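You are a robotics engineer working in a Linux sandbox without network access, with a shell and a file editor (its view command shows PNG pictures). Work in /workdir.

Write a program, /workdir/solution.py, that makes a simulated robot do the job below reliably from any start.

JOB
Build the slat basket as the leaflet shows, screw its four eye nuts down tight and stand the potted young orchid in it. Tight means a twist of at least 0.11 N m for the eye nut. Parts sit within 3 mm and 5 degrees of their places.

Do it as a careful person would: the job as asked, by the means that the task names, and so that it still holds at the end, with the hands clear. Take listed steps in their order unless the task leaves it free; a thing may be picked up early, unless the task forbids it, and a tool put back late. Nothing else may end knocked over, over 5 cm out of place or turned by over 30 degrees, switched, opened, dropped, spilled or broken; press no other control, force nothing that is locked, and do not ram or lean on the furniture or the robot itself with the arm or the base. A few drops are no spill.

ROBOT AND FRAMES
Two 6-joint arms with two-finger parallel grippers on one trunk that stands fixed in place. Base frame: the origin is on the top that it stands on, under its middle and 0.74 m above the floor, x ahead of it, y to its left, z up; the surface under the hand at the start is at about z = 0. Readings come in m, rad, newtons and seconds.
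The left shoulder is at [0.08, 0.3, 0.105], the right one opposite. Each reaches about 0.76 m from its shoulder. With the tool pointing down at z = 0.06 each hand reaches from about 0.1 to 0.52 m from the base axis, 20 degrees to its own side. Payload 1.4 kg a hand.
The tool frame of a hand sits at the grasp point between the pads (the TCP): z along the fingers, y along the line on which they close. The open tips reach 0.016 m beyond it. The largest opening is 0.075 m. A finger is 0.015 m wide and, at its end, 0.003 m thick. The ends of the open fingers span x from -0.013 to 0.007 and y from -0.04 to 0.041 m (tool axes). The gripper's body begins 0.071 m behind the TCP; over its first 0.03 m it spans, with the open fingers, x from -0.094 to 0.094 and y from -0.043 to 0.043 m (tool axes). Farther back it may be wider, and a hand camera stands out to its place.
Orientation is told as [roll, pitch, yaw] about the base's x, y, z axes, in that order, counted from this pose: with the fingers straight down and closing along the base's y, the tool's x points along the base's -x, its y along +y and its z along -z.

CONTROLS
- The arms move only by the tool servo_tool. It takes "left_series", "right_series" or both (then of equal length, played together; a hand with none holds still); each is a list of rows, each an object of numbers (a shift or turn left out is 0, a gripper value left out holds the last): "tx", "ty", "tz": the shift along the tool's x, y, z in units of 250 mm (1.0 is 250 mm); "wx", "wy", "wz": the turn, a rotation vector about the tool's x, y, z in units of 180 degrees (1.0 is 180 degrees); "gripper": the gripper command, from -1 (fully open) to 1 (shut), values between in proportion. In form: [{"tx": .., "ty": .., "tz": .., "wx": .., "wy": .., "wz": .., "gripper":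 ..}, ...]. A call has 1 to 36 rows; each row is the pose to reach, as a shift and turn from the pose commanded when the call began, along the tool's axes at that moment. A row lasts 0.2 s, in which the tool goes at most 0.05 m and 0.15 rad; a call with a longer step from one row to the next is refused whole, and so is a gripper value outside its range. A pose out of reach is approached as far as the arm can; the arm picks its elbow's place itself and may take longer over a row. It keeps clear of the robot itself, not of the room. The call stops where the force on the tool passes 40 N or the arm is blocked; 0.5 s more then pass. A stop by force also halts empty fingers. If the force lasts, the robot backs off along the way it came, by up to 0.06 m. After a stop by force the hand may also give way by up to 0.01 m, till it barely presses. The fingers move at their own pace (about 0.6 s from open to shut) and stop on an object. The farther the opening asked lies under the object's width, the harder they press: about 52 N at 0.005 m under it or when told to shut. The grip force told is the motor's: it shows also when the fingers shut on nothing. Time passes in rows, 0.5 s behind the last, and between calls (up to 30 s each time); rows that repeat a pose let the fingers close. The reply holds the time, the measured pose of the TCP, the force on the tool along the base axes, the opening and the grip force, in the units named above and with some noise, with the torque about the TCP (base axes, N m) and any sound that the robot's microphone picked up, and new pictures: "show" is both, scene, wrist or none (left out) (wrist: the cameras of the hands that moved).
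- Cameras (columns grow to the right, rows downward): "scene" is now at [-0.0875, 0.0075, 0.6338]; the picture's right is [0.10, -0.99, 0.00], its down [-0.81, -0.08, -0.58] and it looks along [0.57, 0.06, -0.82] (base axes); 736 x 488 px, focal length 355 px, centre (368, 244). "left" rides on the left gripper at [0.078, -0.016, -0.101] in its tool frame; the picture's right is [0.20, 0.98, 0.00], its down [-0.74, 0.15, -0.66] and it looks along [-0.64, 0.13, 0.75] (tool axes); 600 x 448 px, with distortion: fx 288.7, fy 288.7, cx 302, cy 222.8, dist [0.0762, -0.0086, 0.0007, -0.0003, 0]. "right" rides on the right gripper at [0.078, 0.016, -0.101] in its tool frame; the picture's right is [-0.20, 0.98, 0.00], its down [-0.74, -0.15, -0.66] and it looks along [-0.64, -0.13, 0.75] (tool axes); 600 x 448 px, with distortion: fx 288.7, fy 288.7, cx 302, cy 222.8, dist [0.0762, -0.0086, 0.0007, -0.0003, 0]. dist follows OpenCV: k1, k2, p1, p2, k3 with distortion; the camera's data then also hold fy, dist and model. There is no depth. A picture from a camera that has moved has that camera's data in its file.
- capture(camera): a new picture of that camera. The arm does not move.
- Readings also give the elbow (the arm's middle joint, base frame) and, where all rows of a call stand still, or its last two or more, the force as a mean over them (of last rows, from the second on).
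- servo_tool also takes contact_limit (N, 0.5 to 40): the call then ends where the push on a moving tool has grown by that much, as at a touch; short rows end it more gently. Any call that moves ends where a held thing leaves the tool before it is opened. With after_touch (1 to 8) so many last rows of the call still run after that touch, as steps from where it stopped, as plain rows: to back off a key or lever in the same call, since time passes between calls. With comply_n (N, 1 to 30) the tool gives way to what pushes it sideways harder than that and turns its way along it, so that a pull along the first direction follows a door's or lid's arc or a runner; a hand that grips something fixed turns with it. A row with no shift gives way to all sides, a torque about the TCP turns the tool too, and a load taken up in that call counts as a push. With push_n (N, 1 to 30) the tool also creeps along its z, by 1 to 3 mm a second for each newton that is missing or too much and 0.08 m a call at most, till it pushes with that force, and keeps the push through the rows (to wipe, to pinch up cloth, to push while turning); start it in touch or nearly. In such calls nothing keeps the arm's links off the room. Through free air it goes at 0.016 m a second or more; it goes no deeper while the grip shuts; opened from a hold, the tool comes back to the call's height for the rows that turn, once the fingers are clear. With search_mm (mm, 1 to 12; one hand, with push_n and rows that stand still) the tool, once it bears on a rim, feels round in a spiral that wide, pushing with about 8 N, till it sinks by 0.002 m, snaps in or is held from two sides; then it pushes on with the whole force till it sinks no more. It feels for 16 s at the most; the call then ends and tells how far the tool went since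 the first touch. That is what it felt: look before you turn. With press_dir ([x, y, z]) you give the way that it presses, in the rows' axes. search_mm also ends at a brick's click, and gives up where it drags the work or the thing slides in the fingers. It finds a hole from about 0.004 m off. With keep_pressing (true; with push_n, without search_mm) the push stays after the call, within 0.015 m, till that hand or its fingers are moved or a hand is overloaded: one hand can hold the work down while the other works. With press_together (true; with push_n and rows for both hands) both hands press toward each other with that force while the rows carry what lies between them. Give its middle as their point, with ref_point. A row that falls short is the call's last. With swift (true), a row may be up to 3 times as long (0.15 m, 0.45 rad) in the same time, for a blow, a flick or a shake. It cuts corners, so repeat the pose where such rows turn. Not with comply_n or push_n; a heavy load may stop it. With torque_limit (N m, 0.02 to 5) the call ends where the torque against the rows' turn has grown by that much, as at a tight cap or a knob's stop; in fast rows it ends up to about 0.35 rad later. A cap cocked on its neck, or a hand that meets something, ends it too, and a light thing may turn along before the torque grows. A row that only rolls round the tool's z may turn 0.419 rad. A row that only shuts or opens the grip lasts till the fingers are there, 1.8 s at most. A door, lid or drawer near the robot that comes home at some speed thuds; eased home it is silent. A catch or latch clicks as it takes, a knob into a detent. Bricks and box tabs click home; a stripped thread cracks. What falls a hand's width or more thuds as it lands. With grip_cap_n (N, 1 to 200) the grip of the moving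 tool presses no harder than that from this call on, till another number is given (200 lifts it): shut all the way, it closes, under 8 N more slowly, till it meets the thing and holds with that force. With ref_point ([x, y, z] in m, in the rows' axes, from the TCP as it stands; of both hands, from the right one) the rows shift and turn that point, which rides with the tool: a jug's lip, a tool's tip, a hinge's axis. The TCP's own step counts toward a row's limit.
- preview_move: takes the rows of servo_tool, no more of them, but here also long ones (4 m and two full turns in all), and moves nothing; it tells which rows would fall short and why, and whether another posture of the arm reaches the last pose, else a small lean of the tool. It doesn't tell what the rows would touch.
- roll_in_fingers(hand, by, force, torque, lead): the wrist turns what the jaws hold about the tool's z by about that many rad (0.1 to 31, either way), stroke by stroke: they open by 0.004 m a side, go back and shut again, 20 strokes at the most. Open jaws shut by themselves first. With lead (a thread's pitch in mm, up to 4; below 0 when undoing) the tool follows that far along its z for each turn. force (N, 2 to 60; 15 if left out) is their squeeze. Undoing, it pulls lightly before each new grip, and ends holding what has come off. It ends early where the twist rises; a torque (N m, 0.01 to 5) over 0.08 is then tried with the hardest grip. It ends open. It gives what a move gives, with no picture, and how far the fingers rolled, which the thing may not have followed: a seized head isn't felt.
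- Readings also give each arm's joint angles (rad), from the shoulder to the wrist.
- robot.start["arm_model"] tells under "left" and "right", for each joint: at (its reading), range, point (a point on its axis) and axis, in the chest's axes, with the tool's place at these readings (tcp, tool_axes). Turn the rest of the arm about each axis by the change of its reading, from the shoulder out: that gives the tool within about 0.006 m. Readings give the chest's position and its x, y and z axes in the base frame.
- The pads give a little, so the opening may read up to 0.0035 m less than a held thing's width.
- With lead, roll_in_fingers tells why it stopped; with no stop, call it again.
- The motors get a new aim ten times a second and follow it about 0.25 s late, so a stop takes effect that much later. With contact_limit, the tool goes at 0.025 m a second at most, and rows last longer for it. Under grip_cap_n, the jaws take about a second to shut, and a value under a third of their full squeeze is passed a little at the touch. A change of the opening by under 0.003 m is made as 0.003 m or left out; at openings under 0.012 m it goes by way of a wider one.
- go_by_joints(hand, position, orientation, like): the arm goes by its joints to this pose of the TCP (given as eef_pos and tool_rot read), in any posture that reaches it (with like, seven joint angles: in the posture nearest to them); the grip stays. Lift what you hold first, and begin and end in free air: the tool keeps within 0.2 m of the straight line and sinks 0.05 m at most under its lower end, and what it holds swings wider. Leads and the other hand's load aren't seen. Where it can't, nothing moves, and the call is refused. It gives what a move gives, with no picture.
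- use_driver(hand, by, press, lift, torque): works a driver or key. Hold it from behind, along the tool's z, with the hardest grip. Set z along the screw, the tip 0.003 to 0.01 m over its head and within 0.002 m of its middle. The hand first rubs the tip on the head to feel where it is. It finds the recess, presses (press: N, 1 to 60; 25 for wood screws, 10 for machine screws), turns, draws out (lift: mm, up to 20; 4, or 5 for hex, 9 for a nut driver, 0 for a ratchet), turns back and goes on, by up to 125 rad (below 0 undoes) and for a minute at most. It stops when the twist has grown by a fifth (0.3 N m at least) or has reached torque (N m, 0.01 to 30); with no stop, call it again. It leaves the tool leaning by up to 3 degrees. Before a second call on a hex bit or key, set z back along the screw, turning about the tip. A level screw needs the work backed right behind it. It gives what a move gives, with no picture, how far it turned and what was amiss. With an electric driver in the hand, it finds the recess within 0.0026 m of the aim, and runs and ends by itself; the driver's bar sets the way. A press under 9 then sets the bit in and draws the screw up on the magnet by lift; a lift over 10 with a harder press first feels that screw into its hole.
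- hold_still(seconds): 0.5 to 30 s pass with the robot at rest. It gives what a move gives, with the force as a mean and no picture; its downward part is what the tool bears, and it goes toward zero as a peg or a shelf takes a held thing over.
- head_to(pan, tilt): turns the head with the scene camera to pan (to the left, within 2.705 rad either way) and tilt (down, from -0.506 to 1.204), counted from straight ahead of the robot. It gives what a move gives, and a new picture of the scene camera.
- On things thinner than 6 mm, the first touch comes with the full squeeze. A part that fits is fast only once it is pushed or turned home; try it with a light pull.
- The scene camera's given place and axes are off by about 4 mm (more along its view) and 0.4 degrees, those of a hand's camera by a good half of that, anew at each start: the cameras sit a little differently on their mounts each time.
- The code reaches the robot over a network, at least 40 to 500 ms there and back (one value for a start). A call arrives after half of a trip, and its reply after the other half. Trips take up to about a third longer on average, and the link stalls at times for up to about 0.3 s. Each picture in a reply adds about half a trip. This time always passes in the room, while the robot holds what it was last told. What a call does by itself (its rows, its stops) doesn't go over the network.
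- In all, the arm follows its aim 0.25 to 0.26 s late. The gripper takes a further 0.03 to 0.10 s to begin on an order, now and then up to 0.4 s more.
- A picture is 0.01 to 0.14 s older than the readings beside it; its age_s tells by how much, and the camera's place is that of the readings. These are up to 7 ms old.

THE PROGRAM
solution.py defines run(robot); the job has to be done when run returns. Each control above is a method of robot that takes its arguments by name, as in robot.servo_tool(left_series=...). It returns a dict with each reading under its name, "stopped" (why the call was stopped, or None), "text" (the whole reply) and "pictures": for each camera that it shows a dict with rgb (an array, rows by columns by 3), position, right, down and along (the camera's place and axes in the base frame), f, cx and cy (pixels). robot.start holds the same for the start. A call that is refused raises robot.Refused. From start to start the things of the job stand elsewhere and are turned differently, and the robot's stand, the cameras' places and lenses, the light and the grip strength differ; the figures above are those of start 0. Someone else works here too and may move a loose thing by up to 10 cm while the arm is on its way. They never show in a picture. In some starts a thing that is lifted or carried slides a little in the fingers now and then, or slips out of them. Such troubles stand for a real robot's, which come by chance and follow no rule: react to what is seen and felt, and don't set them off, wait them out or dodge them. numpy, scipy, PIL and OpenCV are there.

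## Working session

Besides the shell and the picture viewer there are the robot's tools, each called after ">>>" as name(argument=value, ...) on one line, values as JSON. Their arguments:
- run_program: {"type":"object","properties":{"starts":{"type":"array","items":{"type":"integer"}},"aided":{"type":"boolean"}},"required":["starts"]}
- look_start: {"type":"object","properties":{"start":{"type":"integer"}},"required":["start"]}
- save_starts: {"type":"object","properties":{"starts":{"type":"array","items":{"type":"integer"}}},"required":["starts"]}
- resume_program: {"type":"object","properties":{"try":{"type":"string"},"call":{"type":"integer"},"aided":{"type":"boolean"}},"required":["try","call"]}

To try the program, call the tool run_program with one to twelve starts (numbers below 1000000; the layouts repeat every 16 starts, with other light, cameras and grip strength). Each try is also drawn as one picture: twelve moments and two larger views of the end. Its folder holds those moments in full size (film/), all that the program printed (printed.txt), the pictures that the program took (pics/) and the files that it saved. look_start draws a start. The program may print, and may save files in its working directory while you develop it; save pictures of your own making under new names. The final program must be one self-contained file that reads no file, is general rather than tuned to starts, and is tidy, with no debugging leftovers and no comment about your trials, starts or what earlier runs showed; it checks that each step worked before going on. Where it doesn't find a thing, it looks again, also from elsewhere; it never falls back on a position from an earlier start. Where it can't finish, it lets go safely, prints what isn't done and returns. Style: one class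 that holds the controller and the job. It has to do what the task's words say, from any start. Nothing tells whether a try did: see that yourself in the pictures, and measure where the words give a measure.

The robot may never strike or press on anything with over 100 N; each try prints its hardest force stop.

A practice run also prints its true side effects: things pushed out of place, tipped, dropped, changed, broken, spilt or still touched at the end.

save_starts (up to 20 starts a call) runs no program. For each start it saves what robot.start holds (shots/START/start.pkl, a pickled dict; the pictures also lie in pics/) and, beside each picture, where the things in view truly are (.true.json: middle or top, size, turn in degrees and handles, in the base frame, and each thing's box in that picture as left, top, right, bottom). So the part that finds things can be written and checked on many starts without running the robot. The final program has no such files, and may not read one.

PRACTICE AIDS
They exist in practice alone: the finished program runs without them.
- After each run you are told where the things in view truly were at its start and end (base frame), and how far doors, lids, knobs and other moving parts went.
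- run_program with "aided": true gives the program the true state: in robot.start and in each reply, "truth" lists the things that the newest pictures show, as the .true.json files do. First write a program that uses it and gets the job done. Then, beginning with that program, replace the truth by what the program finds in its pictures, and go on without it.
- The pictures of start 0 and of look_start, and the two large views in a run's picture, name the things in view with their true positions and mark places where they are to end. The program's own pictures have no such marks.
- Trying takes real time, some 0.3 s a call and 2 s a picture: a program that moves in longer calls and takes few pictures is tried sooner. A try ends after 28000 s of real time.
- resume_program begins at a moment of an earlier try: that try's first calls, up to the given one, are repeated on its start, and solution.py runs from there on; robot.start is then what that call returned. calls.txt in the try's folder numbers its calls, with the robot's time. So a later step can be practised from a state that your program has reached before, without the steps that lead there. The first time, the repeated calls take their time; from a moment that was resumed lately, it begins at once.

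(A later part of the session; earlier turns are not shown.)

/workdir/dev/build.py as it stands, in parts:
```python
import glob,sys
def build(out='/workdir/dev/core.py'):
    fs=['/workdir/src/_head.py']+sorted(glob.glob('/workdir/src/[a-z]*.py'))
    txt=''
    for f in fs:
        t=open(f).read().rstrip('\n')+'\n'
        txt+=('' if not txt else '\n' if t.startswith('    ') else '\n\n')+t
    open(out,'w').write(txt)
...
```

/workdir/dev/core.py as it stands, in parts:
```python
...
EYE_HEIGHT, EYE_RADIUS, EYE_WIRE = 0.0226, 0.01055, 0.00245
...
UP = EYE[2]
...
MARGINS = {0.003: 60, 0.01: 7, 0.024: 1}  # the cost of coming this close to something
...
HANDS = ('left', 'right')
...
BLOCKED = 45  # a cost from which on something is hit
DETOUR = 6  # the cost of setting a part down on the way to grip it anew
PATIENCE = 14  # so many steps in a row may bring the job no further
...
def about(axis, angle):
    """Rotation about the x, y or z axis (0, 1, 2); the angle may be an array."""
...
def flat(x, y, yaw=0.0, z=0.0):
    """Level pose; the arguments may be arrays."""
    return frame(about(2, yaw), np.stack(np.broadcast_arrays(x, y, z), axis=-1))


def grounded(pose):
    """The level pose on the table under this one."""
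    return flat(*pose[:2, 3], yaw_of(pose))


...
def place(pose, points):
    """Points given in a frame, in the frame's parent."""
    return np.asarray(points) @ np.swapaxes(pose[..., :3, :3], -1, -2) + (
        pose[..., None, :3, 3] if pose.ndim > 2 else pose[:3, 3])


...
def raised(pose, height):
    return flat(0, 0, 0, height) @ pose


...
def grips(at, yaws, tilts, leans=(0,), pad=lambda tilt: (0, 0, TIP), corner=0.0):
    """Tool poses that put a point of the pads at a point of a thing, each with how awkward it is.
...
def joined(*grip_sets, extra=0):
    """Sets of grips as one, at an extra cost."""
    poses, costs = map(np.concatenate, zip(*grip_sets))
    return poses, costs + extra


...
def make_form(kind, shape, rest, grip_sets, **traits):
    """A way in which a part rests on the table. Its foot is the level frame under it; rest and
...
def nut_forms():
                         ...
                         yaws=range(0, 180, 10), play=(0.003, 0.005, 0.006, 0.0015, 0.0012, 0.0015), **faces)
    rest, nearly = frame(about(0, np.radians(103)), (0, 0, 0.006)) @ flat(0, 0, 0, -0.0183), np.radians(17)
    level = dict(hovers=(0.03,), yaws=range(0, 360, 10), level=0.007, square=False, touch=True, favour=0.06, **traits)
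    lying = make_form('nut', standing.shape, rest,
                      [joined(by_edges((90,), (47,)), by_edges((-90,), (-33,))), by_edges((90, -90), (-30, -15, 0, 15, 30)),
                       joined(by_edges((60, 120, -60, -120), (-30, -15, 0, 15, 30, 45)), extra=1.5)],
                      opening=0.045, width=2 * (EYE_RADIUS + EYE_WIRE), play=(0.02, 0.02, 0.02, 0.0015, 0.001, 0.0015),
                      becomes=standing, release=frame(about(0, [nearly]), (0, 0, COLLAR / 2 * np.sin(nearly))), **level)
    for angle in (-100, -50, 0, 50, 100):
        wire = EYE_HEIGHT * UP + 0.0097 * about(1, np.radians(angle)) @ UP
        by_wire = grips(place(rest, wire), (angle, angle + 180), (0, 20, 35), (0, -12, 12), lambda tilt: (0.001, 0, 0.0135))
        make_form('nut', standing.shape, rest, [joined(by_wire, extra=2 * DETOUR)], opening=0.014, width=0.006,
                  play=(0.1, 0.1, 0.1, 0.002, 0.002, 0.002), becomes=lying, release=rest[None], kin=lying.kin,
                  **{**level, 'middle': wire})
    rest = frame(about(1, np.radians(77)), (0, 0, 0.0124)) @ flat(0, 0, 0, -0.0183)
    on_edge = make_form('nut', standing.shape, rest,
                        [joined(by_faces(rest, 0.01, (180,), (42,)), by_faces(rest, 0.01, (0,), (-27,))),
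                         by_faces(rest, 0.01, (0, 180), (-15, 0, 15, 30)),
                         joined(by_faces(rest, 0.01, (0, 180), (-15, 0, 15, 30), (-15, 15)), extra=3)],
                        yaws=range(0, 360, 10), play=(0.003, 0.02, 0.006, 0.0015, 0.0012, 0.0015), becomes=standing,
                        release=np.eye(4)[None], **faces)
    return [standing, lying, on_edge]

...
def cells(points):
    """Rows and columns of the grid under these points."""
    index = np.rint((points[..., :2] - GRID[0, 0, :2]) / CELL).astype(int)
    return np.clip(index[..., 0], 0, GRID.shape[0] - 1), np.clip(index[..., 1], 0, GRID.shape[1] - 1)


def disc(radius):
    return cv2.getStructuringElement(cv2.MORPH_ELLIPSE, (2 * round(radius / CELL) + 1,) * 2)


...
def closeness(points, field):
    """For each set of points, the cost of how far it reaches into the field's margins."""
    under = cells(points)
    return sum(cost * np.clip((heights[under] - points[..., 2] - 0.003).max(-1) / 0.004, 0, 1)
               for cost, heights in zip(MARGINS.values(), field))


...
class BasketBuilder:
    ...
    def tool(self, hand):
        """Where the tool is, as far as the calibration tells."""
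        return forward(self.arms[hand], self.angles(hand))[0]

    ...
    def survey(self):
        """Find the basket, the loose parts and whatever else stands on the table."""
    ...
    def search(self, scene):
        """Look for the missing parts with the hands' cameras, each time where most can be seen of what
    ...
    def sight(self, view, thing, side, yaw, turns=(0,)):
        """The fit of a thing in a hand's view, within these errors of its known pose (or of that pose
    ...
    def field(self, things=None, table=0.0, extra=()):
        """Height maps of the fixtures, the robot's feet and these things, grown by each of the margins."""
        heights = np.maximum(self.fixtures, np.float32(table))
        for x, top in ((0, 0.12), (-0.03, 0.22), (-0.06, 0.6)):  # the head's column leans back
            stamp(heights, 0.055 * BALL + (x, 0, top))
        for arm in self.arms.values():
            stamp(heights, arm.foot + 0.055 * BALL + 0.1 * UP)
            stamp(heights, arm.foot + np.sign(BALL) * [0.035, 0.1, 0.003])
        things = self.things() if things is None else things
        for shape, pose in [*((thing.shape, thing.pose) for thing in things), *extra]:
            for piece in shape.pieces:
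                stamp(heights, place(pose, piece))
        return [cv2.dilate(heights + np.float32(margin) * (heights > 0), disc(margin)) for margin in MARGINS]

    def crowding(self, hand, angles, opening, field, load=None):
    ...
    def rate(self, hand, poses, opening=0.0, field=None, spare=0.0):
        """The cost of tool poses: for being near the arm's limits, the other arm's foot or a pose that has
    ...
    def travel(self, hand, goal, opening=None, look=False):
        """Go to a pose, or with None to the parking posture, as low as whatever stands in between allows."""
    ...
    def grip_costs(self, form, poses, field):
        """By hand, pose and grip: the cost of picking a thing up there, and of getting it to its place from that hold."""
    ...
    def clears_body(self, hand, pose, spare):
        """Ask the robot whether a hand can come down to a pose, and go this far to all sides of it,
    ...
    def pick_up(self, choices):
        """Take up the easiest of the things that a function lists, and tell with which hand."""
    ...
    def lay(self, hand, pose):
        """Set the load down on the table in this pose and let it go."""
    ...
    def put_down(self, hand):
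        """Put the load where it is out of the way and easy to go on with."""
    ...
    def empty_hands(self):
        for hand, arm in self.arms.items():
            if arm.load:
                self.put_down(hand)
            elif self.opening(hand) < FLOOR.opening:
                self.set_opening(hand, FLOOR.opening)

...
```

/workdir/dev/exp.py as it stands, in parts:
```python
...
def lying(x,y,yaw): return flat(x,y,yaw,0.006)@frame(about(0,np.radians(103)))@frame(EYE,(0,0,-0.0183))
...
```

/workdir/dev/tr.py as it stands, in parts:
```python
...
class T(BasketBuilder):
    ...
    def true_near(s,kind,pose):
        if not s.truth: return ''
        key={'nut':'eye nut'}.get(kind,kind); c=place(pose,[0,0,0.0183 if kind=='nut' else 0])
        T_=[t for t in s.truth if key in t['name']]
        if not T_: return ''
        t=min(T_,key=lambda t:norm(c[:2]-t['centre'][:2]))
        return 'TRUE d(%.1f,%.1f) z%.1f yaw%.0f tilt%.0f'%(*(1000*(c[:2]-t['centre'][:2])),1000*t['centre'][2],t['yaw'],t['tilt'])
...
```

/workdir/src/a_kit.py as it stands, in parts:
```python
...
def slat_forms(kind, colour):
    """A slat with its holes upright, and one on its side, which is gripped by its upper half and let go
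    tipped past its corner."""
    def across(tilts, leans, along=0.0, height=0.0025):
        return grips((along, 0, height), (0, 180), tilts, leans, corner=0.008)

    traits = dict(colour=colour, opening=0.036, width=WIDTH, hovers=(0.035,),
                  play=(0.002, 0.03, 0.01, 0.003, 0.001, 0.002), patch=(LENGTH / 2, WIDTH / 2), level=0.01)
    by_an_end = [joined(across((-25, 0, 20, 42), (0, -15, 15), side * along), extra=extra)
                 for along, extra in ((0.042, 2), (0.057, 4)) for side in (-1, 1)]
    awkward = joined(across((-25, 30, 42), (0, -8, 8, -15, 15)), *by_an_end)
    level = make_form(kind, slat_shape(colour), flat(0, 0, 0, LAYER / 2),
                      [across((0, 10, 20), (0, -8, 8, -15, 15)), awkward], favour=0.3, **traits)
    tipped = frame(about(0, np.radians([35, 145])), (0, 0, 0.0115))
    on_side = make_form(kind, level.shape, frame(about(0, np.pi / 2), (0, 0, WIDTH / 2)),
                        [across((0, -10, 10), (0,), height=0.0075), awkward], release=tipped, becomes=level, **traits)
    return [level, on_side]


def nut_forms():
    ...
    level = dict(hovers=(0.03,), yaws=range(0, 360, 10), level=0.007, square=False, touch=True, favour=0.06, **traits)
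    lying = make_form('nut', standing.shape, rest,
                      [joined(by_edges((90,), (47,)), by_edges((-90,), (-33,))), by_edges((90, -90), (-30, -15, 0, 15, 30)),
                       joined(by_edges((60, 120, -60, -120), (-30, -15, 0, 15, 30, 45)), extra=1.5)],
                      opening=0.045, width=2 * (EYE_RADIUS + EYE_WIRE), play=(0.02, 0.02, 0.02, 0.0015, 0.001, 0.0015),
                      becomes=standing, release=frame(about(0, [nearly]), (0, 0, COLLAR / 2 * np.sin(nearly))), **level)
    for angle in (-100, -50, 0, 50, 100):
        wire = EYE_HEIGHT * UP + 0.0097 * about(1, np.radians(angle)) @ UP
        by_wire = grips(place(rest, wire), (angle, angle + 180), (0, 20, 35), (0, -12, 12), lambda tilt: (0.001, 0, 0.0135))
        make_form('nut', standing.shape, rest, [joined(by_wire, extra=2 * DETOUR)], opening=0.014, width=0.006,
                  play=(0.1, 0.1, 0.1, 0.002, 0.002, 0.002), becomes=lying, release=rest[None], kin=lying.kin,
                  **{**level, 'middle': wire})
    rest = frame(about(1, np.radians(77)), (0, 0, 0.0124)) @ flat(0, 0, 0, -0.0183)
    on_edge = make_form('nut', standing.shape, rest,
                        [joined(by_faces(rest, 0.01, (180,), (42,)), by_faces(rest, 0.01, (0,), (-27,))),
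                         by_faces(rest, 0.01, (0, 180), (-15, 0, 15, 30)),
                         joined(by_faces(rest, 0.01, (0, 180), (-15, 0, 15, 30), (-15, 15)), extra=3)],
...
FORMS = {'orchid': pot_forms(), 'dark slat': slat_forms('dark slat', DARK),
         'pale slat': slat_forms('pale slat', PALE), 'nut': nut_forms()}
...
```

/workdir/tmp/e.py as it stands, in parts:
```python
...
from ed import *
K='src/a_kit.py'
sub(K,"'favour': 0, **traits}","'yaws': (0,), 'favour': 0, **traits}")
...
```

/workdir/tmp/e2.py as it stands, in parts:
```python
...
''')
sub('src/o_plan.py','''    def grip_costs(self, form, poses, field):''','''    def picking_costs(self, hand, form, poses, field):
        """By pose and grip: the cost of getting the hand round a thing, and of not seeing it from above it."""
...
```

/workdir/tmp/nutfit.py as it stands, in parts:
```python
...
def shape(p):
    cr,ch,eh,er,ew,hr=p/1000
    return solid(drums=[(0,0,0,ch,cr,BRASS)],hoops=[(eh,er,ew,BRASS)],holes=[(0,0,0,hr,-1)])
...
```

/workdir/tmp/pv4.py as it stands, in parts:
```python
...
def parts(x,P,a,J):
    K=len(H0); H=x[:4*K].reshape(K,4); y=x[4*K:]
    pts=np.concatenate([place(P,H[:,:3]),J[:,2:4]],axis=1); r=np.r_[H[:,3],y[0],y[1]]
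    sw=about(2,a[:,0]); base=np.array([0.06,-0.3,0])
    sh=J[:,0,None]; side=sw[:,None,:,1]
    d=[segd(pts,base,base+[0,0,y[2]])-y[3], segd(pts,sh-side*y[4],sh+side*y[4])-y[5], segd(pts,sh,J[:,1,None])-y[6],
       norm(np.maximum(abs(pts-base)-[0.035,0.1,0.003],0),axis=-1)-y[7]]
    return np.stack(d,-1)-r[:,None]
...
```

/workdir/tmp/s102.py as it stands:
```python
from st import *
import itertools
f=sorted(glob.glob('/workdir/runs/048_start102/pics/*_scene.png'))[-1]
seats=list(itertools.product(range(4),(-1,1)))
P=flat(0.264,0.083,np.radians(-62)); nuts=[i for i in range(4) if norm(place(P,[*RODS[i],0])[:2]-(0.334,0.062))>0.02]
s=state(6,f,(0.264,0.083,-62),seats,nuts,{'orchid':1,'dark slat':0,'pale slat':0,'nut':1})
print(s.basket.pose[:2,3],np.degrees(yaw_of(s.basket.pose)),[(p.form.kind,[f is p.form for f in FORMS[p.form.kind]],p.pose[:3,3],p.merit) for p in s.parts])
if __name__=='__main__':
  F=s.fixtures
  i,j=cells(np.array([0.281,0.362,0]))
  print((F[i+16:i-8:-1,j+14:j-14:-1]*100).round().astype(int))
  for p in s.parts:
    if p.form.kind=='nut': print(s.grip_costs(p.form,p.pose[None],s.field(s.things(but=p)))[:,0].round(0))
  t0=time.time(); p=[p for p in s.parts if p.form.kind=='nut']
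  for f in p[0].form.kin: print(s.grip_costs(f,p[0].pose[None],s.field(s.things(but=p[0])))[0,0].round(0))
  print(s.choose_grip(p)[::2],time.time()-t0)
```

```bash
cd /workdir && for r in 85 87 88 89; do echo == $r; awk '/> lay .*/{p=1} p&&/> park|> choose_grip|> survey/&&n>3{p=0;n=0} p{n++; print}' runs/049_start$r/out.txt | grep -v "> park\|> lower" | cut -c1-150 | head -34; done | sed -E 's/\["stopped.*//; s/cpu.*//' | head -130
```

```text
== 85
  15   64.9  > lay left (421.1,-31.9,11.5 y-132 t35)
  16   71.6   . L 25  (412.9,-23.4,49.3 y-138 t55) F [-0.3, -0.2, 0.0] Tz 0.01 w 0.0148 
  16   71.6   sight_load True [ 0.  -1.1  0.2] [-0.  -0.2 -1.4]
  17   73.0   . L 2  (414.1,-23.1,34.7 y-138 t55) F [-0.5, -0.4, -0.6] Tz -0.01 w 0.0148 
  18   76.2    . L 11 {'contact_limit': 3} (415.6,-26.2,18.0 y-139 t57) F [0.7, 0.0, -0.8] Tz 0.02 w 0.0148 
  18   76.2   < lower -0.0005 
  19   77.6   . L 3  (415.7,-25.5,19.4 y-139 t57) F [1.0, -1.3, 0.3] Tz 0.0 w 0.0218 
  20   78.8   . L 3  (403.9,-9.0,19.2 y-139 t56) F [1.3, -1.4, -0.2] Tz -0.02 w 0.0218 
  36  114.8  > lay right (346.3,-134.8,7.5 y-114 t0)
  37  117.7   . R 6  (344.5,-142.7,47.5 y-114 t19) F [0.5, 0.1, 0.2] Tz 0.02 w 0.0148 
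  37  117.7   sight_load True [-0.   0.2  0. ] [ 0.  -0.1  0.2]
  38  119.1   . R 2  (345.0,-142.0,36.7 y-114 t19) F [0.2, -0.7, 0.0] Tz 0.0 w 0.0148 
  39  122.0    . R 11 {'contact_limit': 3} (343.8,-140.4,18.3 y-114 t19) F [-1.2, 0.1, 0.3] Tz -0.02 w 0.0148 
  39  122.0   < lower -0.0029 
  40  123.5   . R 3  (343.4,-139.8,18.5 y-114 t19) F [-0.6, -0.1, 0.0] Tz -0.02 w 0.0358 
  49  138.5  > lay right (431.0,-50.4,11.5 y76 t35)
  50  143.6   . R 17  (414.1,-49.1,52.0 y-104 t55) F [0.8, 1.2, -0.6] Tz 0.03 w 0.0148 
  50  143.6   sight_load True [ 0.  -0.6 -0.1] [-0.1 -0.2  0.1]
  51  144.9   . R 2  (414.6,-49.0,39.3 y-104 t55) F [0.1, -0.3, 0.0] Tz -0.02 w 0.0148 
  52  148.1    . R 12 {'contact_limit': 3} (418.0,-46.9,19.2 y-105 t56) F [-0.8, -0.8, -1.2] Tz 0.01 w 0.0148 
  52  148.1   < lower -0.0034 
  53  149.4   . R 3  (417.7,-47.7,19.4 y-105 t56) F [-0.1, -0.1, 0.3] Tz -0.03 w 0.0218 
  54  150.8   . R 4  (400.3,-42.3,20.4 y-105 t55) F [1.1, 1.2, -0.3] Tz 0.03 w 0.0218 
  69  188.7  > lay left (349.6,146.5,8.0 y67 t90)
  70  193.3   . L 9  (355.0,157.4,56.8 y-115 t28) F [0.0, 1.0, -0.7] Tz -0.01 w 0.0141 
  70  193.3   sight_load True [5.4 3.2 2. ] [-0.8 -0.9 -1.8]
  71  195.1   . L 4  (353.8,154.8,42.1 y-113 t25) F [-0.9, -0.9, -0.3] Tz -0.02 w 0.0141 
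  72  197.9    . L 12 {'contact_limit': 3} (353.4,153.0,23.8 y-112 t25) F [0.5, 0.3, -0.3] Tz 0.0 w 0.0141 
  72  197.9   < lower -0.0008 
  73  199.3   . L 3  (353.8,153.8,23.7 y-112 t25) F [-0.2, 0.6, 0.1] Tz 0.04 w 0.0361 
  83  217.5  > lay left (362.0,432.9,10.1 y-118 t77)
  84  222.7   . L 18  (335.8,438.4,50.6 y-105 t34) F [0.9, 0.1, 0.3] Tz -0.01 w 0.0041 
  84  222.7   sight_load True [-0.2 -2.3 -0.2] [ 1.   0.1 -1.2]
  85  224.3   . L 2  (334.7,440.3,37.3 y-105 t32) F [0.7, -0.2, -0.2] Tz -0.02 w 0.0041 
== 87
  23  102.0  > lay left (218.5,467.7,11.5 y-107 t35)
  24  110.3   . L 28  (208.2,473.0,51.4 y-114 t56) F [-0.2, -0.5, -0.4] Tz -0.03 w 0.0149 
  24  110.3   sight_load True [-0.1 -3.6  0.7] [-1.1  1.   4.4]
  25  112.0   . L 3  (205.9,475.4,40.5 y-116 t56) F [-0.5, 0.1, -0.9] Tz 0.01 w 0.0149 
  26  115.0    . L 12 {'contact_limit': 3} (206.8,475.2,21.7 y-116 t56) F [-0.7, -0.3, -0.8] Tz 0.0 w 0.0149 
  26  115.0   < lower -0.0017 
  27  116.3   . L 3  (206.0,475.3,21.9 y-116 t56) F [0.0, -1.2, -0.4] Tz -0.03 w 0.0219 
  28  117.5   . L 3  (188.9,486.0,24.0 y-116 t56) F [0.7, -0.7, -0.1] Tz 0.01 w 0.0219 
  38  134.5  > lay left (276.6,243.9,11.5 y136 t35)
  39  141.3   . L 26  (268.6,233.9,50.0 y137 t55) F [0.0, -0.2, 0.1] Tz -0.01 w 0.0139 
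  39  141.3   sight_load True [-0.   0.8 -0.3] [-0.2  0.4  2.5]
  40  142.6   . L 2  (266.3,233.4,38.4 y136 t55) F [0.9, -0.4, 1.0] Tz 0.04 w 0.0139 
  41  145.3    . L 12 {'contact_limit': 3} (265.1,232.7,21.0 y136 t55) F [0.3, 0.9, -0.9] Tz 0.0 w 0.0139 
  41  145.3   < lower -0.0005 
  42  146.7   . L 3  (265.3,232.6,22.0 y136 t56) F [-0.5, 0.1, -0.6] Tz -0.01 w 0.0221 
  43  147.9   . L 3  (252.0,219.0,23.5 y136 t55) F [0.4, 0.3, 1.1] Tz 0.0 w 0.0219 
  52  163.5  > lay right (496.7,-372.9,11.5 y-77 t35)
  53  172.4   . R 29  (484.7,-373.8,49.7 y103 t55) F [0.8, -0.2, 0.1] Tz 0.0 w 0.0149 
  53  172.4   sight_load True [-0.1  0.7  0.2] [ 0.6  1.4 -5.3]
  54  174.0   . R 2  (487.8,-373.2,34.1 y103 t55) F [0.4, -1.3, -0.1] Tz 0.03 w 0.0149 
  55  176.8    . R 11 {'contact_limit': 3} (490.3,-373.5,16.4 y103 t56) F [0.8, -0.8, -0.2] Tz 0.01 w 0.0149 
  55  176.8   < lower -0.0010 
  56  178.2   . R 3  (490.2,-373.7,18.0 y103 t56) F [0.8, -0.6, 1.3] Tz -0.02 w 0.0217 
  57  179.3   . R 3  (471.7,-378.1,18.1 y103 t55) F [1.2, 0.3, 0.0] Tz -0.03 w 0.0219 
  67  195.3  > lay right (373.9,-324.5,7.5 y14 t0)
  68  200.6   . R 13  (367.0,-326.0,50.8 y-166 t19) F [1.4, 1.1, 0.0] Tz -0.03 w 0.0149 
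  68  200.6   sight_load True [-0.  -0.1 -0.1] [-0.2  0.   0.2]
  69  201.9   . R 2  (367.5,-326.2,38.9 y-166 t19) F [-0.3, 0.5, -0.8] Tz 0.02 w 0.0149 
  70  204.7    . R 12 {'contact_limit': 3} (368.2,-324.0,19.7 y-166 t19) F [0.7, -0.9, 0.3] Tz 0.05 w 0.0149 
  70  204.7   < lower -0.0013 
  71  206.1   . R 3  (369.1,-324.2,19.9 y-166 t19) F [0.1, -0.3, -0.2] Tz -0.01 w 0.0358 
  97  278.0  > lay right (408.6,-274.0,10.1 y-162 t77)
  98  283.5   . R 20  (394.2,-254.2,52.1 y-115 t24) F [0.5, 0.4, -1.0] Tz 0.03 w 0.004 
  98  283.5   sight_load True [2.9 5.7 5.5] [-0.4  0.6  0.1]
== 88
  15   71.2  > lay left (286.6,-67.6,11.5 y94 t35)
  16   76.6   . L 15  (275.6,-68.0,49.6 y92 t55) F [-1.3, 0.7, 0.3] Tz -0.02 w 0.0148 
  16   76.6   sight_load True [-0.  -0.5 -0. ] [-0.1  0.   0.7]
  17   78.1   . L 2  (275.3,-68.3,36.9 y92 t55) F [0.7, 0.1, 0.4] Tz 0.03 w 0.0148 
  18   80.3    . L 12 {'contact_limit': 3} (275.8,-68.1,25.8 y93 t56) F [-0.3, -1.1, -0.3] Tz 0.0 w 0.0148 
  19   81.5    . L 7 {'contact_limit': 3} (276.3,-67.7,25.9 y93 t56) F [-0.4, 0.1, -0.2] Tz -0.02 w 0.0148 
  19   81.5   < lower 0.0062 
  20   82.9   . L 3  (276.2,-68.6,27.1 y93 t56) F [-0.4, 1.0, 0.5] Tz 0.01 w 0.0218 
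  21   84.2   . L 3  (256.4,-68.5,27.9 y93 t55) F [0.0, 1.1, 0.1] Tz 0.0 w 0.0218 
  38  124.7  > lay right (267.5,64.1,11.5 y115 t35)
  39  130.8   . R 16  (257.8,54.4,52.9 y-57 t55) F [0.2, -0.6, 1.0] Tz -0.01 w 0.0138 
  39  130.8   sight_load True [0.  0.7 0.1] [ 0.2 -0.   0.4]
  40  132.5   . R 2  (256.9,54.1,40.3 y-56 t56) F [-0.7, 0.1, 0.3] Tz -0.01 w 0.0138 
  41  135.4    . R 12 {'contact_limit': 3} (258.4,55.1,20.6 y-57 t57) F [0.4, 1.9, -0.1] Tz 0.01 w 0.0138 
  41  135.4   < lower -0.0017 
  42  136.9   . R 3  (259.2,56.0,22.7 y-56 t57) F [-0.8, -0.6, -0.4] Tz -0.01 w 0.0218 
  43  138.1   . R 3  (242.9,44.3,22.9 y-56 t56) F [0.7, 1.9, -0.2] Tz 0.04 w 0.0218 
  51  153.6  > lay left (231.6,-54.5,8.0 y109 t90)
  52  161.6   . L 15  (226.3,-43.9,58.3 y109 t31) F [-0.6, -0.7, -0.5] Tz 0.0 w 0.0148 
  52  161.6   sight_load True [-0.1 -0.5 -0.1] [-1.5 -0.1  0.5]
  53  163.3   . L 2  (227.3,-43.0,44.3 y108 t30) F [-0.6, 0.2, 0.1] Tz 0.0 w 0.0148 
  54  165.6    . L 12 {'contact_limit': 3} (227.9,-45.7,33.9 y108 t31) F [0.8, -0.3, 1.3] Tz -0.01 w 0.0148 
  55  166.8    . L 7 {'contact_limit': 3} (227.9,-44.5,34.4 y108 t31) F [-1.0, 0.8, -0.3] Tz -0.02 w 0.0148 
  55  166.8   < lower 0.0071 
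  56  168.2   . L 3  (227.4,-43.9,34.3 y108 t31) F [0.4, -0.8, 0.9] Tz 0.0 w 0.0356 
  68  194.8  > lay left (222.6,531.2,7.5 y-88 t0)
  69  203.4   . L 29  (224.2,523.2,52.5 y-89 t20) F [0.0, 0.3, 0.9] Tz -0.01 w 0.0148 
  69  203.4   sight_load True [ 0.1  0.1 -0. ] [ 0.2 -0.2 -0.3]
  70  204.7   . L 2  (223.9,524.0,38.7 y-89 t20) F [0.1, 0.2, -0.9] Tz 0.03 w 0.0148 
  71  207.0    . L 12 {'contact_limit': 3} (222.8,524.7,25.4 y-88 t20) F [-0.1, -0.6, 1.3] Tz 0.02 w 0.0148 
  72  208.1    . L 6 {'contact_limit': 3} (222.9,524.4,25.0 y-89 t20) F [0.0, 0.2, -0.4] Tz 0.0 w 0.0148 
  72  208.1   < lower 0.0032 
  73  209.6   . L 3  (222.9,524.4,25.0 y-89 t20) F [0.4, -0.3, 0.2] Tz 0.02 w 0.0359 
  82  228.5  > lay right (220.5,-140.2,10.1 y48 t77)
== 89
  16   69.9  > lay right (269.8,-144.0,11.5 y-113 t35)
  17   77.3   . R 24  (260.1,-135.6,52.2 y-120 t55) F [0.5, 0.2, 0.3] Tz -0.01 w 0.0149 
  17   77.3   sight_load True [ 0.1 -2.4 -0.3] [-1.5 -1.1  3.3]
  18   79.2   . R 2  (258.2,-134.3,40.3 y-122 t56) F [0.4, -0.9, 0.5] Tz -0.03 w 0.0149 
  19   82.2    . R 12 {'contact_limit': 3} (256.8,-133.9,21.9 y-122 t56) F [0.2, -0.4, -0.2] Tz 0.02 w 0.0149 
  19   82.2   < lower -0.0001 
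  20   83.7   . R 3  (256.3,-134.2,21.6 y-122 t56) F [-0.2, 2.0, -1.0] Tz 0.02 w 0.0218 
  21   85.1   . R 3  (239.7,-121.4,23.7 y-122 t56) F [1.2, -0.7, -0.4] Tz -0.01 w 0.0218 
  40  135.7  > lay right (313.7,-26.2,11.5 y-151 t35)
  41  140.9   . R 11  (315.0,-41.7,52.3 y-159 t55) F [0.0, 0.5, 0.1] Tz -0.02 w 0.0139 
  41  140.9   sight_load True [-0.  -0.1 -0.1] [ 0.1  0.2 -0.8]
  42  142.4   . R 2  (314.6,-41.7,36.6 y-159 t55) F [-0.6, -0.6, -0.3] Tz 0.02 w 0.0139 
  43  145.5    . R 11 {'contact_limit': 3} (314.3,-40.0,17.2 y-159 t56) F [-0.1, -0.8, 0.0] Tz 0.04 w 0.0139 
  43  145.5   < lower -0.0034 
  44  146.9   . R 3  (314.5,-40.9,17.4 y-159 t56) F [1.0, 0.0, -0.5] Tz -0.04 w 0.0218 
  45  148.3   . R 3  (320.9,-59.1,18.5 y-159 t56) F [-1.7, 0.7, -0.9] Tz 0.0 w 0.0218 
  54  167.2  > lay right (313.8,-103.5,8.0 y21 t90)
  55  177.3   . R 31  (303.4,-105.9,52.4 y-158 t30) F [-0.2, -0.3, -0.1] Tz 0.03 w 0.0149 
  55  177.3   sight_load True [0.  0.2 0. ] [ 0.5  0.1 -0.6]
  56  179.2   . R 2  (306.5,-106.7,37.5 y-159 t29) F [0.3, 0.1, -0.4] Tz 0.04 w 0.0149 
  57  182.0    . R 12 {'contact_limit': 3} (307.0,-108.6,19.3 y-159 t30) F [0.5, 0.7, 0.3] Tz 0.02 w 0.0149 
  57  182.0   < lower 0.0005 
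  58  183.6   . R 3  (307.7,-107.8,19.0 y-159 t30) F [-0.3, -0.4, 0.5] Tz -0.01 w 0.0356 
  69  207.3  > lay left (184.4,-144.1,7.5 y-55 t0)
```

```bash
cd /workdir && python3 - <<'E'
import re,glob
for f in sorted(glob.glob('runs/049_*/out.txt')):
    L=open(f).read().split('\n'); print(f[5:16])
    for i,l in enumerate(L):
        if '> grasp' in l and 'nut' in l:
            g=int(l.split()[-1]); seg=[]
            for m in L[i+1:i+40]:
                if '> choose_grip' in m or '> survey' in m or '> put_down' in m and seg and 0: break
                seg.append(m)
                if '> park' in m and len(seg)>14: break
            t=' '.join(seg); sight=[m for m in L[i-4:i] if 'sight nut' in m]
            gap=re.search(r'< lower (\S+)',t); ws=re.findall(r' w (\S+)',t); k=next((j for j,m in enumerate(seg) if 'grip_cap' in m),None)
            ws=[re.search(r' w (\S+)',m).group(1) for m in seg[k:] if ' w ' in m][:4] if k else []
            err=re.search(r'!! Setback (.{30})',t)
            print('  ',l.split()[0],l.split()[4][0],'flip',g//9,'tilt',(0,20,35)[g%9//3],'lean',(0,-12,12)[g%3],'gap',gap.group(1),ws,re.sub(r'.*(n\d+ e\S+ c\S+).*',r'\1',sight[-1]) if sight else '',err.group(1) if err else 'ok')
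E
```

```text
049_start84
   73 l flip 1 tilt 0 lean 12 gap 0.0056 ['0.0', '0.014', '0.022'] n115 e0.79 c0.97 the nut is not in the fingers 
   89 r flip 0 tilt 35 lean 0 gap -0.0001 ['0.004', '0.004', '0.004', '0.004'] n99 e0.76 c0.95 ok
   102 l flip 1 tilt 20 lean 0 gap 0.0035 ['0.004', '0.004', '0.004', '0.004'] n114 e0.74 c0.97 ok
   115 r flip 0 tilt 35 lean 0 gap 0.0000 ['0.0043', '0.0043', '0.0043', '0.0043'] n104 e0.80 c0.89 ok
   129 r flip 0 tilt 0 lean 0 gap 0.0059 ['0.0', '0.014', '0.022', '0.022'] n108 e0.86 c0.98 the nut is not in the fingers 
   140 l flip 1 tilt 0 lean 12 gap 0.0120 [] n120 e0.69 c0.96 the fingers met something at t
049_start85
   77 l flip 1 tilt 20 lean 0 gap 0.0039 ['0.0041', '0.0041'] n114 e0.82 c0.97 ok
   91 r flip 1 tilt 0 lean -12 gap 0.0027 ['0.0', '0.014', '0.022', '0.022'] n103 e0.79 c0.99 the nut is not in the fingers 
   103 l flip 1 tilt 0 lean 0 gap 0.0047 ['0.0', '0.014', '0.022'] n97 e0.84 c0.98 the nut is not in the fingers 
   113 r flip 0 tilt 0 lean 12 gap 0.0025 ['0.0046', '0.0', '0.014', '0.022'] n112 e0.81 c0.96 the nut is not in the fingers 
   125 r flip 0 tilt 20 lean 0 gap 0.0030 ['0.0055', '0.0055', '0.0055', '0.0055'] n114 e0.78 c0.96 ok
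   138 l flip 1 tilt 35 lean 12 gap 0.0028 ['0.0032', '0.0032'] n119 e0.76 c0.94 ok
049_start86
   83 l flip 1 tilt 0 lean -12 gap 0.0012 ['0.0084', '0.0084'] n136 e0.88 c0.97 ok
   97 r flip 0 tilt 20 lean 12 gap 0.0022 ['0.0', '0.014', '0.022', '0.022'] n100 e0.85 c0.99 the nut is not in the fingers 
   118 l flip 1 tilt 0 lean 0 gap 0.0040 ['0.0', '0.014', '0.022'] n130 e0.72 c0.99 the nut is not in the fingers 
   136 l flip 0 tilt 0 lean 0 gap 0.0017 ['0.0', '0.014', '0.022'] n135 e0.80 c0.98 the nut is not in the fingers 
   155 l flip 0 tilt 20 lean 0 gap 0.0022 ['0.0', '0.014', '0.022'] n114 e0.85 c0.98 the nut is not in the fingers 
   173 l flip 0 tilt 20 lean 0 gap 0.0022 ['0.004', '0.004'] n113 e0.81 c0.98 ok
049_start87
   75 r flip 1 tilt 0 lean 0 gap 0.0061 [] n108 e0.75 c0.95 the fingers met something at t
   92 r flip 1 tilt 20 lean 0 gap 0.0029 ['0.004', '0.004', '0.004', '0.004'] n130 e0.76 c0.99 ok
   105 r flip 1 tilt 35 lean 0 gap 0.0000 ['0.0054', '0.0045', '0.0045', '0.0045'] n97 e0.84 c0.90 ok
   119 r flip 0 tilt 0 lean 0 gap 0.0058 ['0.0', '0.0139', '0.0221'] n125 e0.73 c0.98 the nut is not in the fingers 
   138 l flip 1 tilt 0 lean 0 gap 0.0067 [] n87 e0.63 c0.98 the fingers met something at t
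   153 r flip 0 tilt 20 lean 0 gap 0.0018 ['0.0056', '0.0056', '0.0054', '0.0054'] n123 e0.63 c0.92 ok
049_start88
   77 r flip 0 tilt 35 lean 0 gap 0.0006 ['0.0052', '0.0052', '0.0052', '0.0052'] n99 e0.70 c0.95 ok
   90 l flip 0 tilt 35 lean 0 gap 0.0012 ['0.0052', '0.0052', '0.0052', '0.0052'] n130 e0.68 c0.90 ok
   104 l flip 1 tilt 35 lean 0 gap 0.0023 ['0.0052', '0.0052'] n117 e0.69 c0.87 ok
   119 l flip 1 tilt 0 lean 12 gap 0.0079 [] n132 e0.73 c0.99 the fingers met something at t
   129 r flip 1 tilt 20 lean 0 gap 0.0008 ['0.0055', '0.0055', '0.0052', '0.0052'] n123 e0.61 c0.82 ok
   142 r flip 0 tilt 20 lean 0 gap 0.0014 ['0.0055', '0.0055', '0.0055', '0.0055'] n123 e0.81 c0.93 ok
049_start89
   78 l flip 1 tilt 0 lean 12 gap 0.0086 [] n112 e0.68 c0.96 the fingers met something at t
   87 l flip 0 tilt 0 lean 0 gap 0.0056 ['0.0', '0.0139', '0.0221'] n127 e0.79 c0.97 the nut is not in the fingers 
   98 r flip 1 tilt 35 lean 0 gap 0.0005 ['0.005', '0.004'] n119 e0.65 c0.99 ok
   114 l flip 1 tilt 35 lean 0 gap 0.0031 ['0.0056', '0.0056', '0.0056', '0.0056'] n114 e0.75 c0.90 ok
   129 r flip 1 tilt 35 lean 0 gap 0.0006 ['0.004', '0.004', '0.004', '0.004'] n120 e0.69 c0.89 ok
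   142 r flip 1 tilt 0 lean 0 gap 0.0032 ['0.0', '0.0139', '0.0224', '0.0221'] n115 e0.75 c0.97 the nut is not in the fingers 
```

```bash
cd /workdir && python3 - <<'E'
def sub(p,a,b):
    p='/workdir/src/'+p; s=open(p).read(); assert s.count(a)==1,(p,a,s.count(a)); open(p,'w').write(s.replace(a,b))
sub('a_kit.py',"(angle, angle + 180), (0, 20, 35), (0, -12, 12), lambda tilt: (0.001, 0, 0.0135))","(angle, angle + 180), (35, 25, 44), (0, -12, 12), lambda tilt: (0.0015, 0, 0.0135))")
sub('a_kit.py',"[across((0, -10, 10), (0,), height=0.0075), awkward], release=tipped, becomes=level, **traits)","[across((0, -10, 10), (0, -7, 7), height=0.008), awkward], release=tipped, becomes=level,\n                        squeeze=15, **traits)")
E
python3 dev/build.py; cd tmp; cat > cov.py <<'E'
from s102 import *
rng=np.random.default_rng(1); s.parts=[p for p in s.parts if p.form.kind!='nut']
field=s.field(); lying=FORMS['nut'][1]
feet=flat(*rng.uniform((0.0,-0.5,0),(0.5,0.5,2*np.pi),(6000,3)).T); poses=feet@lying.rest
pts=place(poses,np.vstack(lying.shape.pieces))
raw=s.field.__func__; 
H=cv2.erode(field[0],disc(0.003))
free=(H[cells(pts)]<0.004).all(1); poses=poses[free]; feet=feet[free]
C=np.array([s.grip_costs(f,poses,field).min((0,2)) for f in lying.kin])
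old=C[0]<BLOCKED; new=C.min(0)<BLOCKED
print(len(poses),'old',old.mean(),'new',new.mean(),'hook chosen',((C[1:].min(0)<C[0])&new).mean())
im=cv2.resize(cv2.applyColorMap((np.clip(field[0]/0.2,0,1)*255).astype(np.uint8),cv2.COLORMAP_BONE),None,fx=4,fy=4,interpolation=0)
for f,o,n in zip(feet,old,new):
    if not o: cv2.circle(im,(int((f[1,3]+0.9)/0.001),int((f[0,3]+0.3)/0.001)),3,(0,255,0) if n else (0,0,255),-1)
cv2.imwrite('a.png',im[250:850,350:1450][::-1,::-1])
E
python3 cov.py | tail -1
```

```text
4270 old 0.9192037470725996 new 0.9688524590163935 hook chosen 0.08501170960187354
```

View /workdir/tmp/a.png

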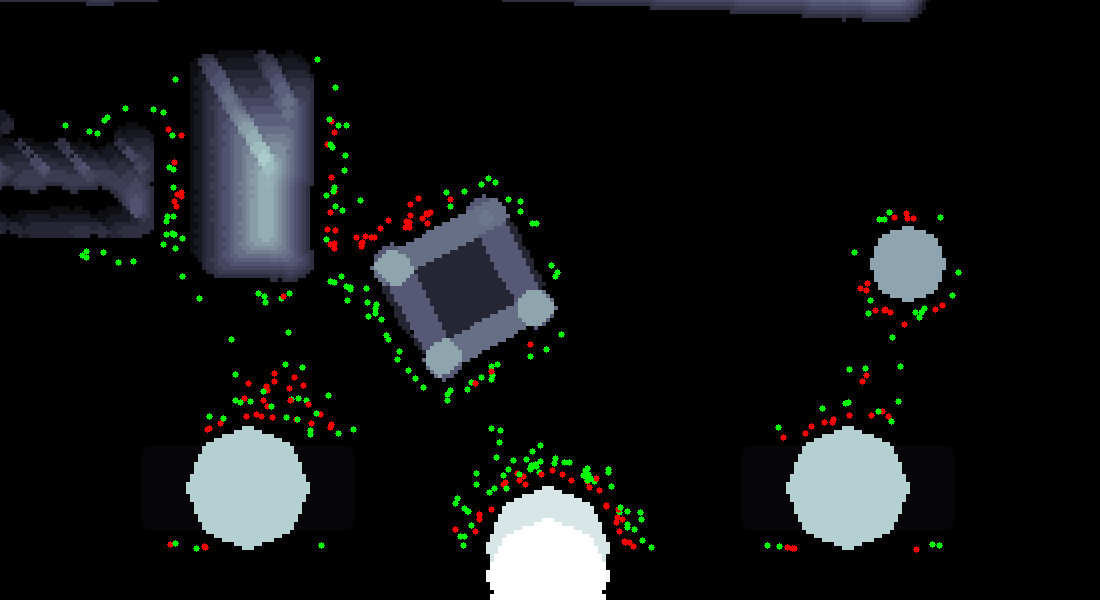

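```bash
cd /workdir/tmp; grep -n "^def disc" -A6 ../src/b_vision.py; grep -n "^def stamp" -A14 ../src/b_vision.py; cat >> cov.py <<'E'
bad=poses[~new]
import core
old=dict(core.MARGINS); core.MARGINS.clear(); core.MARGINS.update({0.0:60,0.007:7,0.021:1})
f2=s.field(); C2=np.array([s.grip_costs(f,bad,f2).min((0,2)) for f in lying.kin]).min(0)
print('thin',(C2<BLOCKED).mean(), len(bad), 'inf',np.isinf(C2).mean())
core.MARGINS.clear(); core.MARGINS.update(old)
rest=lying.rest
def hooks(angles,tilts,leans):
    out=[]
    for angle in angles:
        wire = EYE_HEIGHT * UP + 0.0097 * about(1, np.radians(angle)) @ UP
        g=grips(place(rest, wire), (angle, angle + 180), tilts, leans, lambda tilt: (0.0015, 0, 0.0135))
        out.append(make_form('nut', lying.shape, rest, [joined(g, extra=12)], opening=0.014, width=0.006,hovers=(0.03,),becomes=lying,middle=wire,square=False))
    return out
for a,t,l in (((-100,-50,0,50,100),(35,25,44,18),(0,-12,12)),(range(-100,101,25),(35,25,44),(0,-12,12)),((-100,-50,0,50,100),(35,25,44),(0,-12,12,-22,22)),(range(-100,101,25),(35,25,44,18),(0,-12,12,-22,22))):
    F=hooks(a,t,l)
    print(a,t,l,[(np.array([s.grip_costs(f,bad,ff).min((0,2)) for f in F]).min(0)<BLOCKED).mean().round(2) for ff in (field,f2)])
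E
python3 cov.py | tail -6
```

```text
221:def disc(radius):
222-    return cv2.getStructuringElement(cv2.MORPH_ELLIPSE, (2 * round(radius / CELL) + 1,) * 2)
223-
224-
225-def distances(free):
226-    """How far each cell is from the nearest one that isn't free."""
227-    return CELL * cv2.distanceTransform(free.astype(np.uint8), cv2.DIST_L2, 5)
230:def stamp(heights, points):
231-    """Raise a height map to the top of a convex body."""
232-    mask = np.zeros(heights.shape, np.uint8)
233-    cv2.fillConvexPoly(mask, cv2.convexHull(np.stack(cells(points)[::-1], axis=1).astype(np.int32)), 1)
234-    np.maximum(heights, mask * np.float32(points[:, 2].max()), out=heights)
235-
236-
237-def closeness(points, field):
238-    """For each set of points, the cost of how far it reaches into the field's margins."""
239-    under = cells(points)
240-    return sum(cost * np.clip((heights[under] - points[..., 2] - 0.003).max(-1) / 0.004, 0, 1)
241-               for cost, heights in zip(MARGINS.values(), field))
242-
243-
244-def screened(points, eyes, heights):
4270 old 0.9192037470725996 new 0.9688524590163935 hook chosen 0.08501170960187354
thin 0.518796992481203 133 inf 0.0
(-100, -50, 0, 50, 100) (35, 25, 44, 18) (0, -12, 12) [np.float64(0.2), np.float64(0.58)]
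range(-100, 101, 25) (35, 25, 44) (0, -12, 12) [np.float64(0.22), np.float64(0.57)]
(-100, -50, 0, 50, 100) (35, 25, 44) (0, -12, 12, -22, 22) [np.float64(0.36), np.float64(0.67)]
range(-100, 101, 25) (35, 25, 44, 18) (0, -12, 12, -22, 22) [np.float64(0.65), np.float64(0.83)]
```

```bash
cd /workdir && python3 - <<'E'
def sub(p,a,b):
    p='/workdir/src/'+p; s=open(p).read(); assert s.count(a)==1,(p,a,s.count(a)); open(p,'w').write(s.replace(a,b))
sub('a_kit.py','''    for angle in (-100, -50, 0, 50, 100):
        wire = EYE_HEIGHT * UP + 0.0097 * about(1, np.radians(angle)) @ UP
        by_wire = grips(place(rest, wire), (angle, angle + 180), (35, 25, 44), (0, -12, 12), lambda tilt: (0.0015, 0, 0.0135))
        make_form('nut', standing.shape, rest, [joined(by_wire, extra=2 * DETOUR)], opening=0.014, width=0.006,
                  play=(0.1, 0.1, 0.1, 0.002, 0.002, 0.002), becomes=lying, release=rest[None], kin=lying.kin,
                  **{**level, 'middle': wire})
''','''    for angle in range(-100, 101, 25):
        wire = EYE_HEIGHT * UP + 0.0097 * about(1, np.radians(angle)) @ UP
        by_wire = [joined(grips(place(rest, wire), (angle, angle + 180), tilts, leans, lambda tilt: (0.0015, 0, 0.0135)),
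                          extra=2 * DETOUR + slim + aslant)
                   for tilts, slim in (((35, 44), 0), ((18, 26), 2)) for leans, aslant in (((0, -12, 12), 0), ((-22, 22), 4))]
        make_form('nut', standing.shape, rest, [joined(*by_wire)], opening=0.014, width=0.006, kin=lying.kin, becomes=lying,
                  release=rest[None], play=(0.1, 0.1, 0.1, 0.002, 0.002, 0.002), **{**level, 'middle': wire})
''')
sub('o_plan.py','''        """Height maps of the fixtures, the robot's feet and these things, grown by each of the margins."""
''','''        """Height maps of the fixtures, the robot's feet and these things, grown by each of the margins.
        These are kept a little narrower when the job has long been at a standstill."""
''')
sub('o_plan.py','''        return [cv2.dilate(heights + np.float32(margin) * (heights > 0), disc(margin)) for margin in MARGINS]
''','''        margins = [margin - min(MARGINS) * (self.idle > PATIENCE / 2) for margin in MARGINS]
        return [cv2.dilate(heights + np.float32(margin) * (heights > 0), disc(margin)) for margin in margins]
''')
E
sed -i 's/slim/upright/g' src/a_kit.py; python3 dev/build.py; awk 'length>135' dev/core.py
cat > tmp/x_hook.py <<'E'
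import sys; sys.path.insert(0,'/workdir/dev')
def run(robot):
    from tr import T, go, FORMS, Setback, HANDS, grounded, inv, np, place, norm, flat, closeness, BLOCKED, raised
    class X(T):
        force=False
        def turned_over(s,v,t): return False if s.force else super().turned_over(v,t)
        def tru(s,part,h):
            s.travel(h,raised(s.tool(h),0.03),look=True); return s.true_near(part.form.kind,part.pose)[5:]
        def build(s):
            s.survey(); s.chosen_site=s.basket.pose; s.sited=True; out=[]
            rng=np.random.default_rng(int(abs(s.basket.pose[0,3])*1e5))
            slats=sorted([p for p in s.parts if 'slat' in p.form.kind],key=lambda p:norm(p.pose[:2,3]-(0.3,0)))
            p=slats[0]; txt=''
            for k in range(5):
                try:
                    side=FORMS[p.form.kind][1]; foot=grounded(p.pose); p.form,p.pose=side,foot@side.rest; s.force=True
                    h=s.pick_up(lambda:[p]); g=p.grip; s.put_down(h); s.force=False
                    txt+=' %s%d%s:%s'%(h[0],g,'' if side.fit[g] else '*',s.tru(p,h).split()[-1])
                except Setback as e:
                    s.force=False; txt+=' FAIL '+str(e); break
            out.append(txt); s.empty_hands(); s.survey(); s.notes=tuple(out)
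            lying=FORMS['nut'][1]; kin=lying.kin; full=list(kin)
            for k in range(3):
                try:
                    kin[:]=full[1:]
                    nuts=[p for p in s.parts if p.form.kin is kin]; p=nuts[int(rng.integers(len(nuts)))]
                    h=s.pick_up(lambda:[p]); p=s.arms[h].load; kin[:]=full
                    field=s.field(); feet=flat(*rng.uniform((0.05,-0.45,0),(0.5,0.55,2*np.pi),(20000,3)).T); poses=feet@lying.rest
                    poses=poses[(closeness(place(poses,np.vstack(lying.shape.pieces)),field)<30)&(closeness(place(poses,np.vstack(lying.shape.pieces)),field)>0.5)]
                    poses=poses[s.rate(h,poses@inv(p.held),0.014,field)<20][:300]
                    poses=poses[s.grip_costs(lying,poses,field).min((0,2))>BLOCKED]
                    pose=next(q for q in poses[:20] if s.clears_body(h,q@inv(p.held),0.003))
                    s.lay(h,pose); p.form,p.pose=lying,pose; s.parts.append(p); where=pose[:2,3].round(2); txt='nut at %s'%where
                    for t in range(4):
                        try:
                            s.survey(); near=[q for q in s.parts if q.form.kind=='nut' and norm(q.pose[:2,3]-where)<0.05]
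                            if not near: txt+=' lost'; break
                            h=s.pick_up(lambda:near); q=s.arms[h].load; txt+=' %s form%d g%d'%(q.form.kind,[q.form is f for f in full+[q.form]].index(True),q.grip); s.put_down(h); txt+=' ok'; break
                        except Setback as e: txt+=' [%s]'%e; s.empty_hands()
                    out.append(txt)
                except (Setback,StopIteration) as e:
                    kin[:]=full; out.append('prep FAIL %r'%e); s.empty_hands(); s.survey()
                s.notes=tuple(out)
    go(robot,780,cls=X)
E
cp tmp/x_hook.py solution.py
```

```text
(no output)
```

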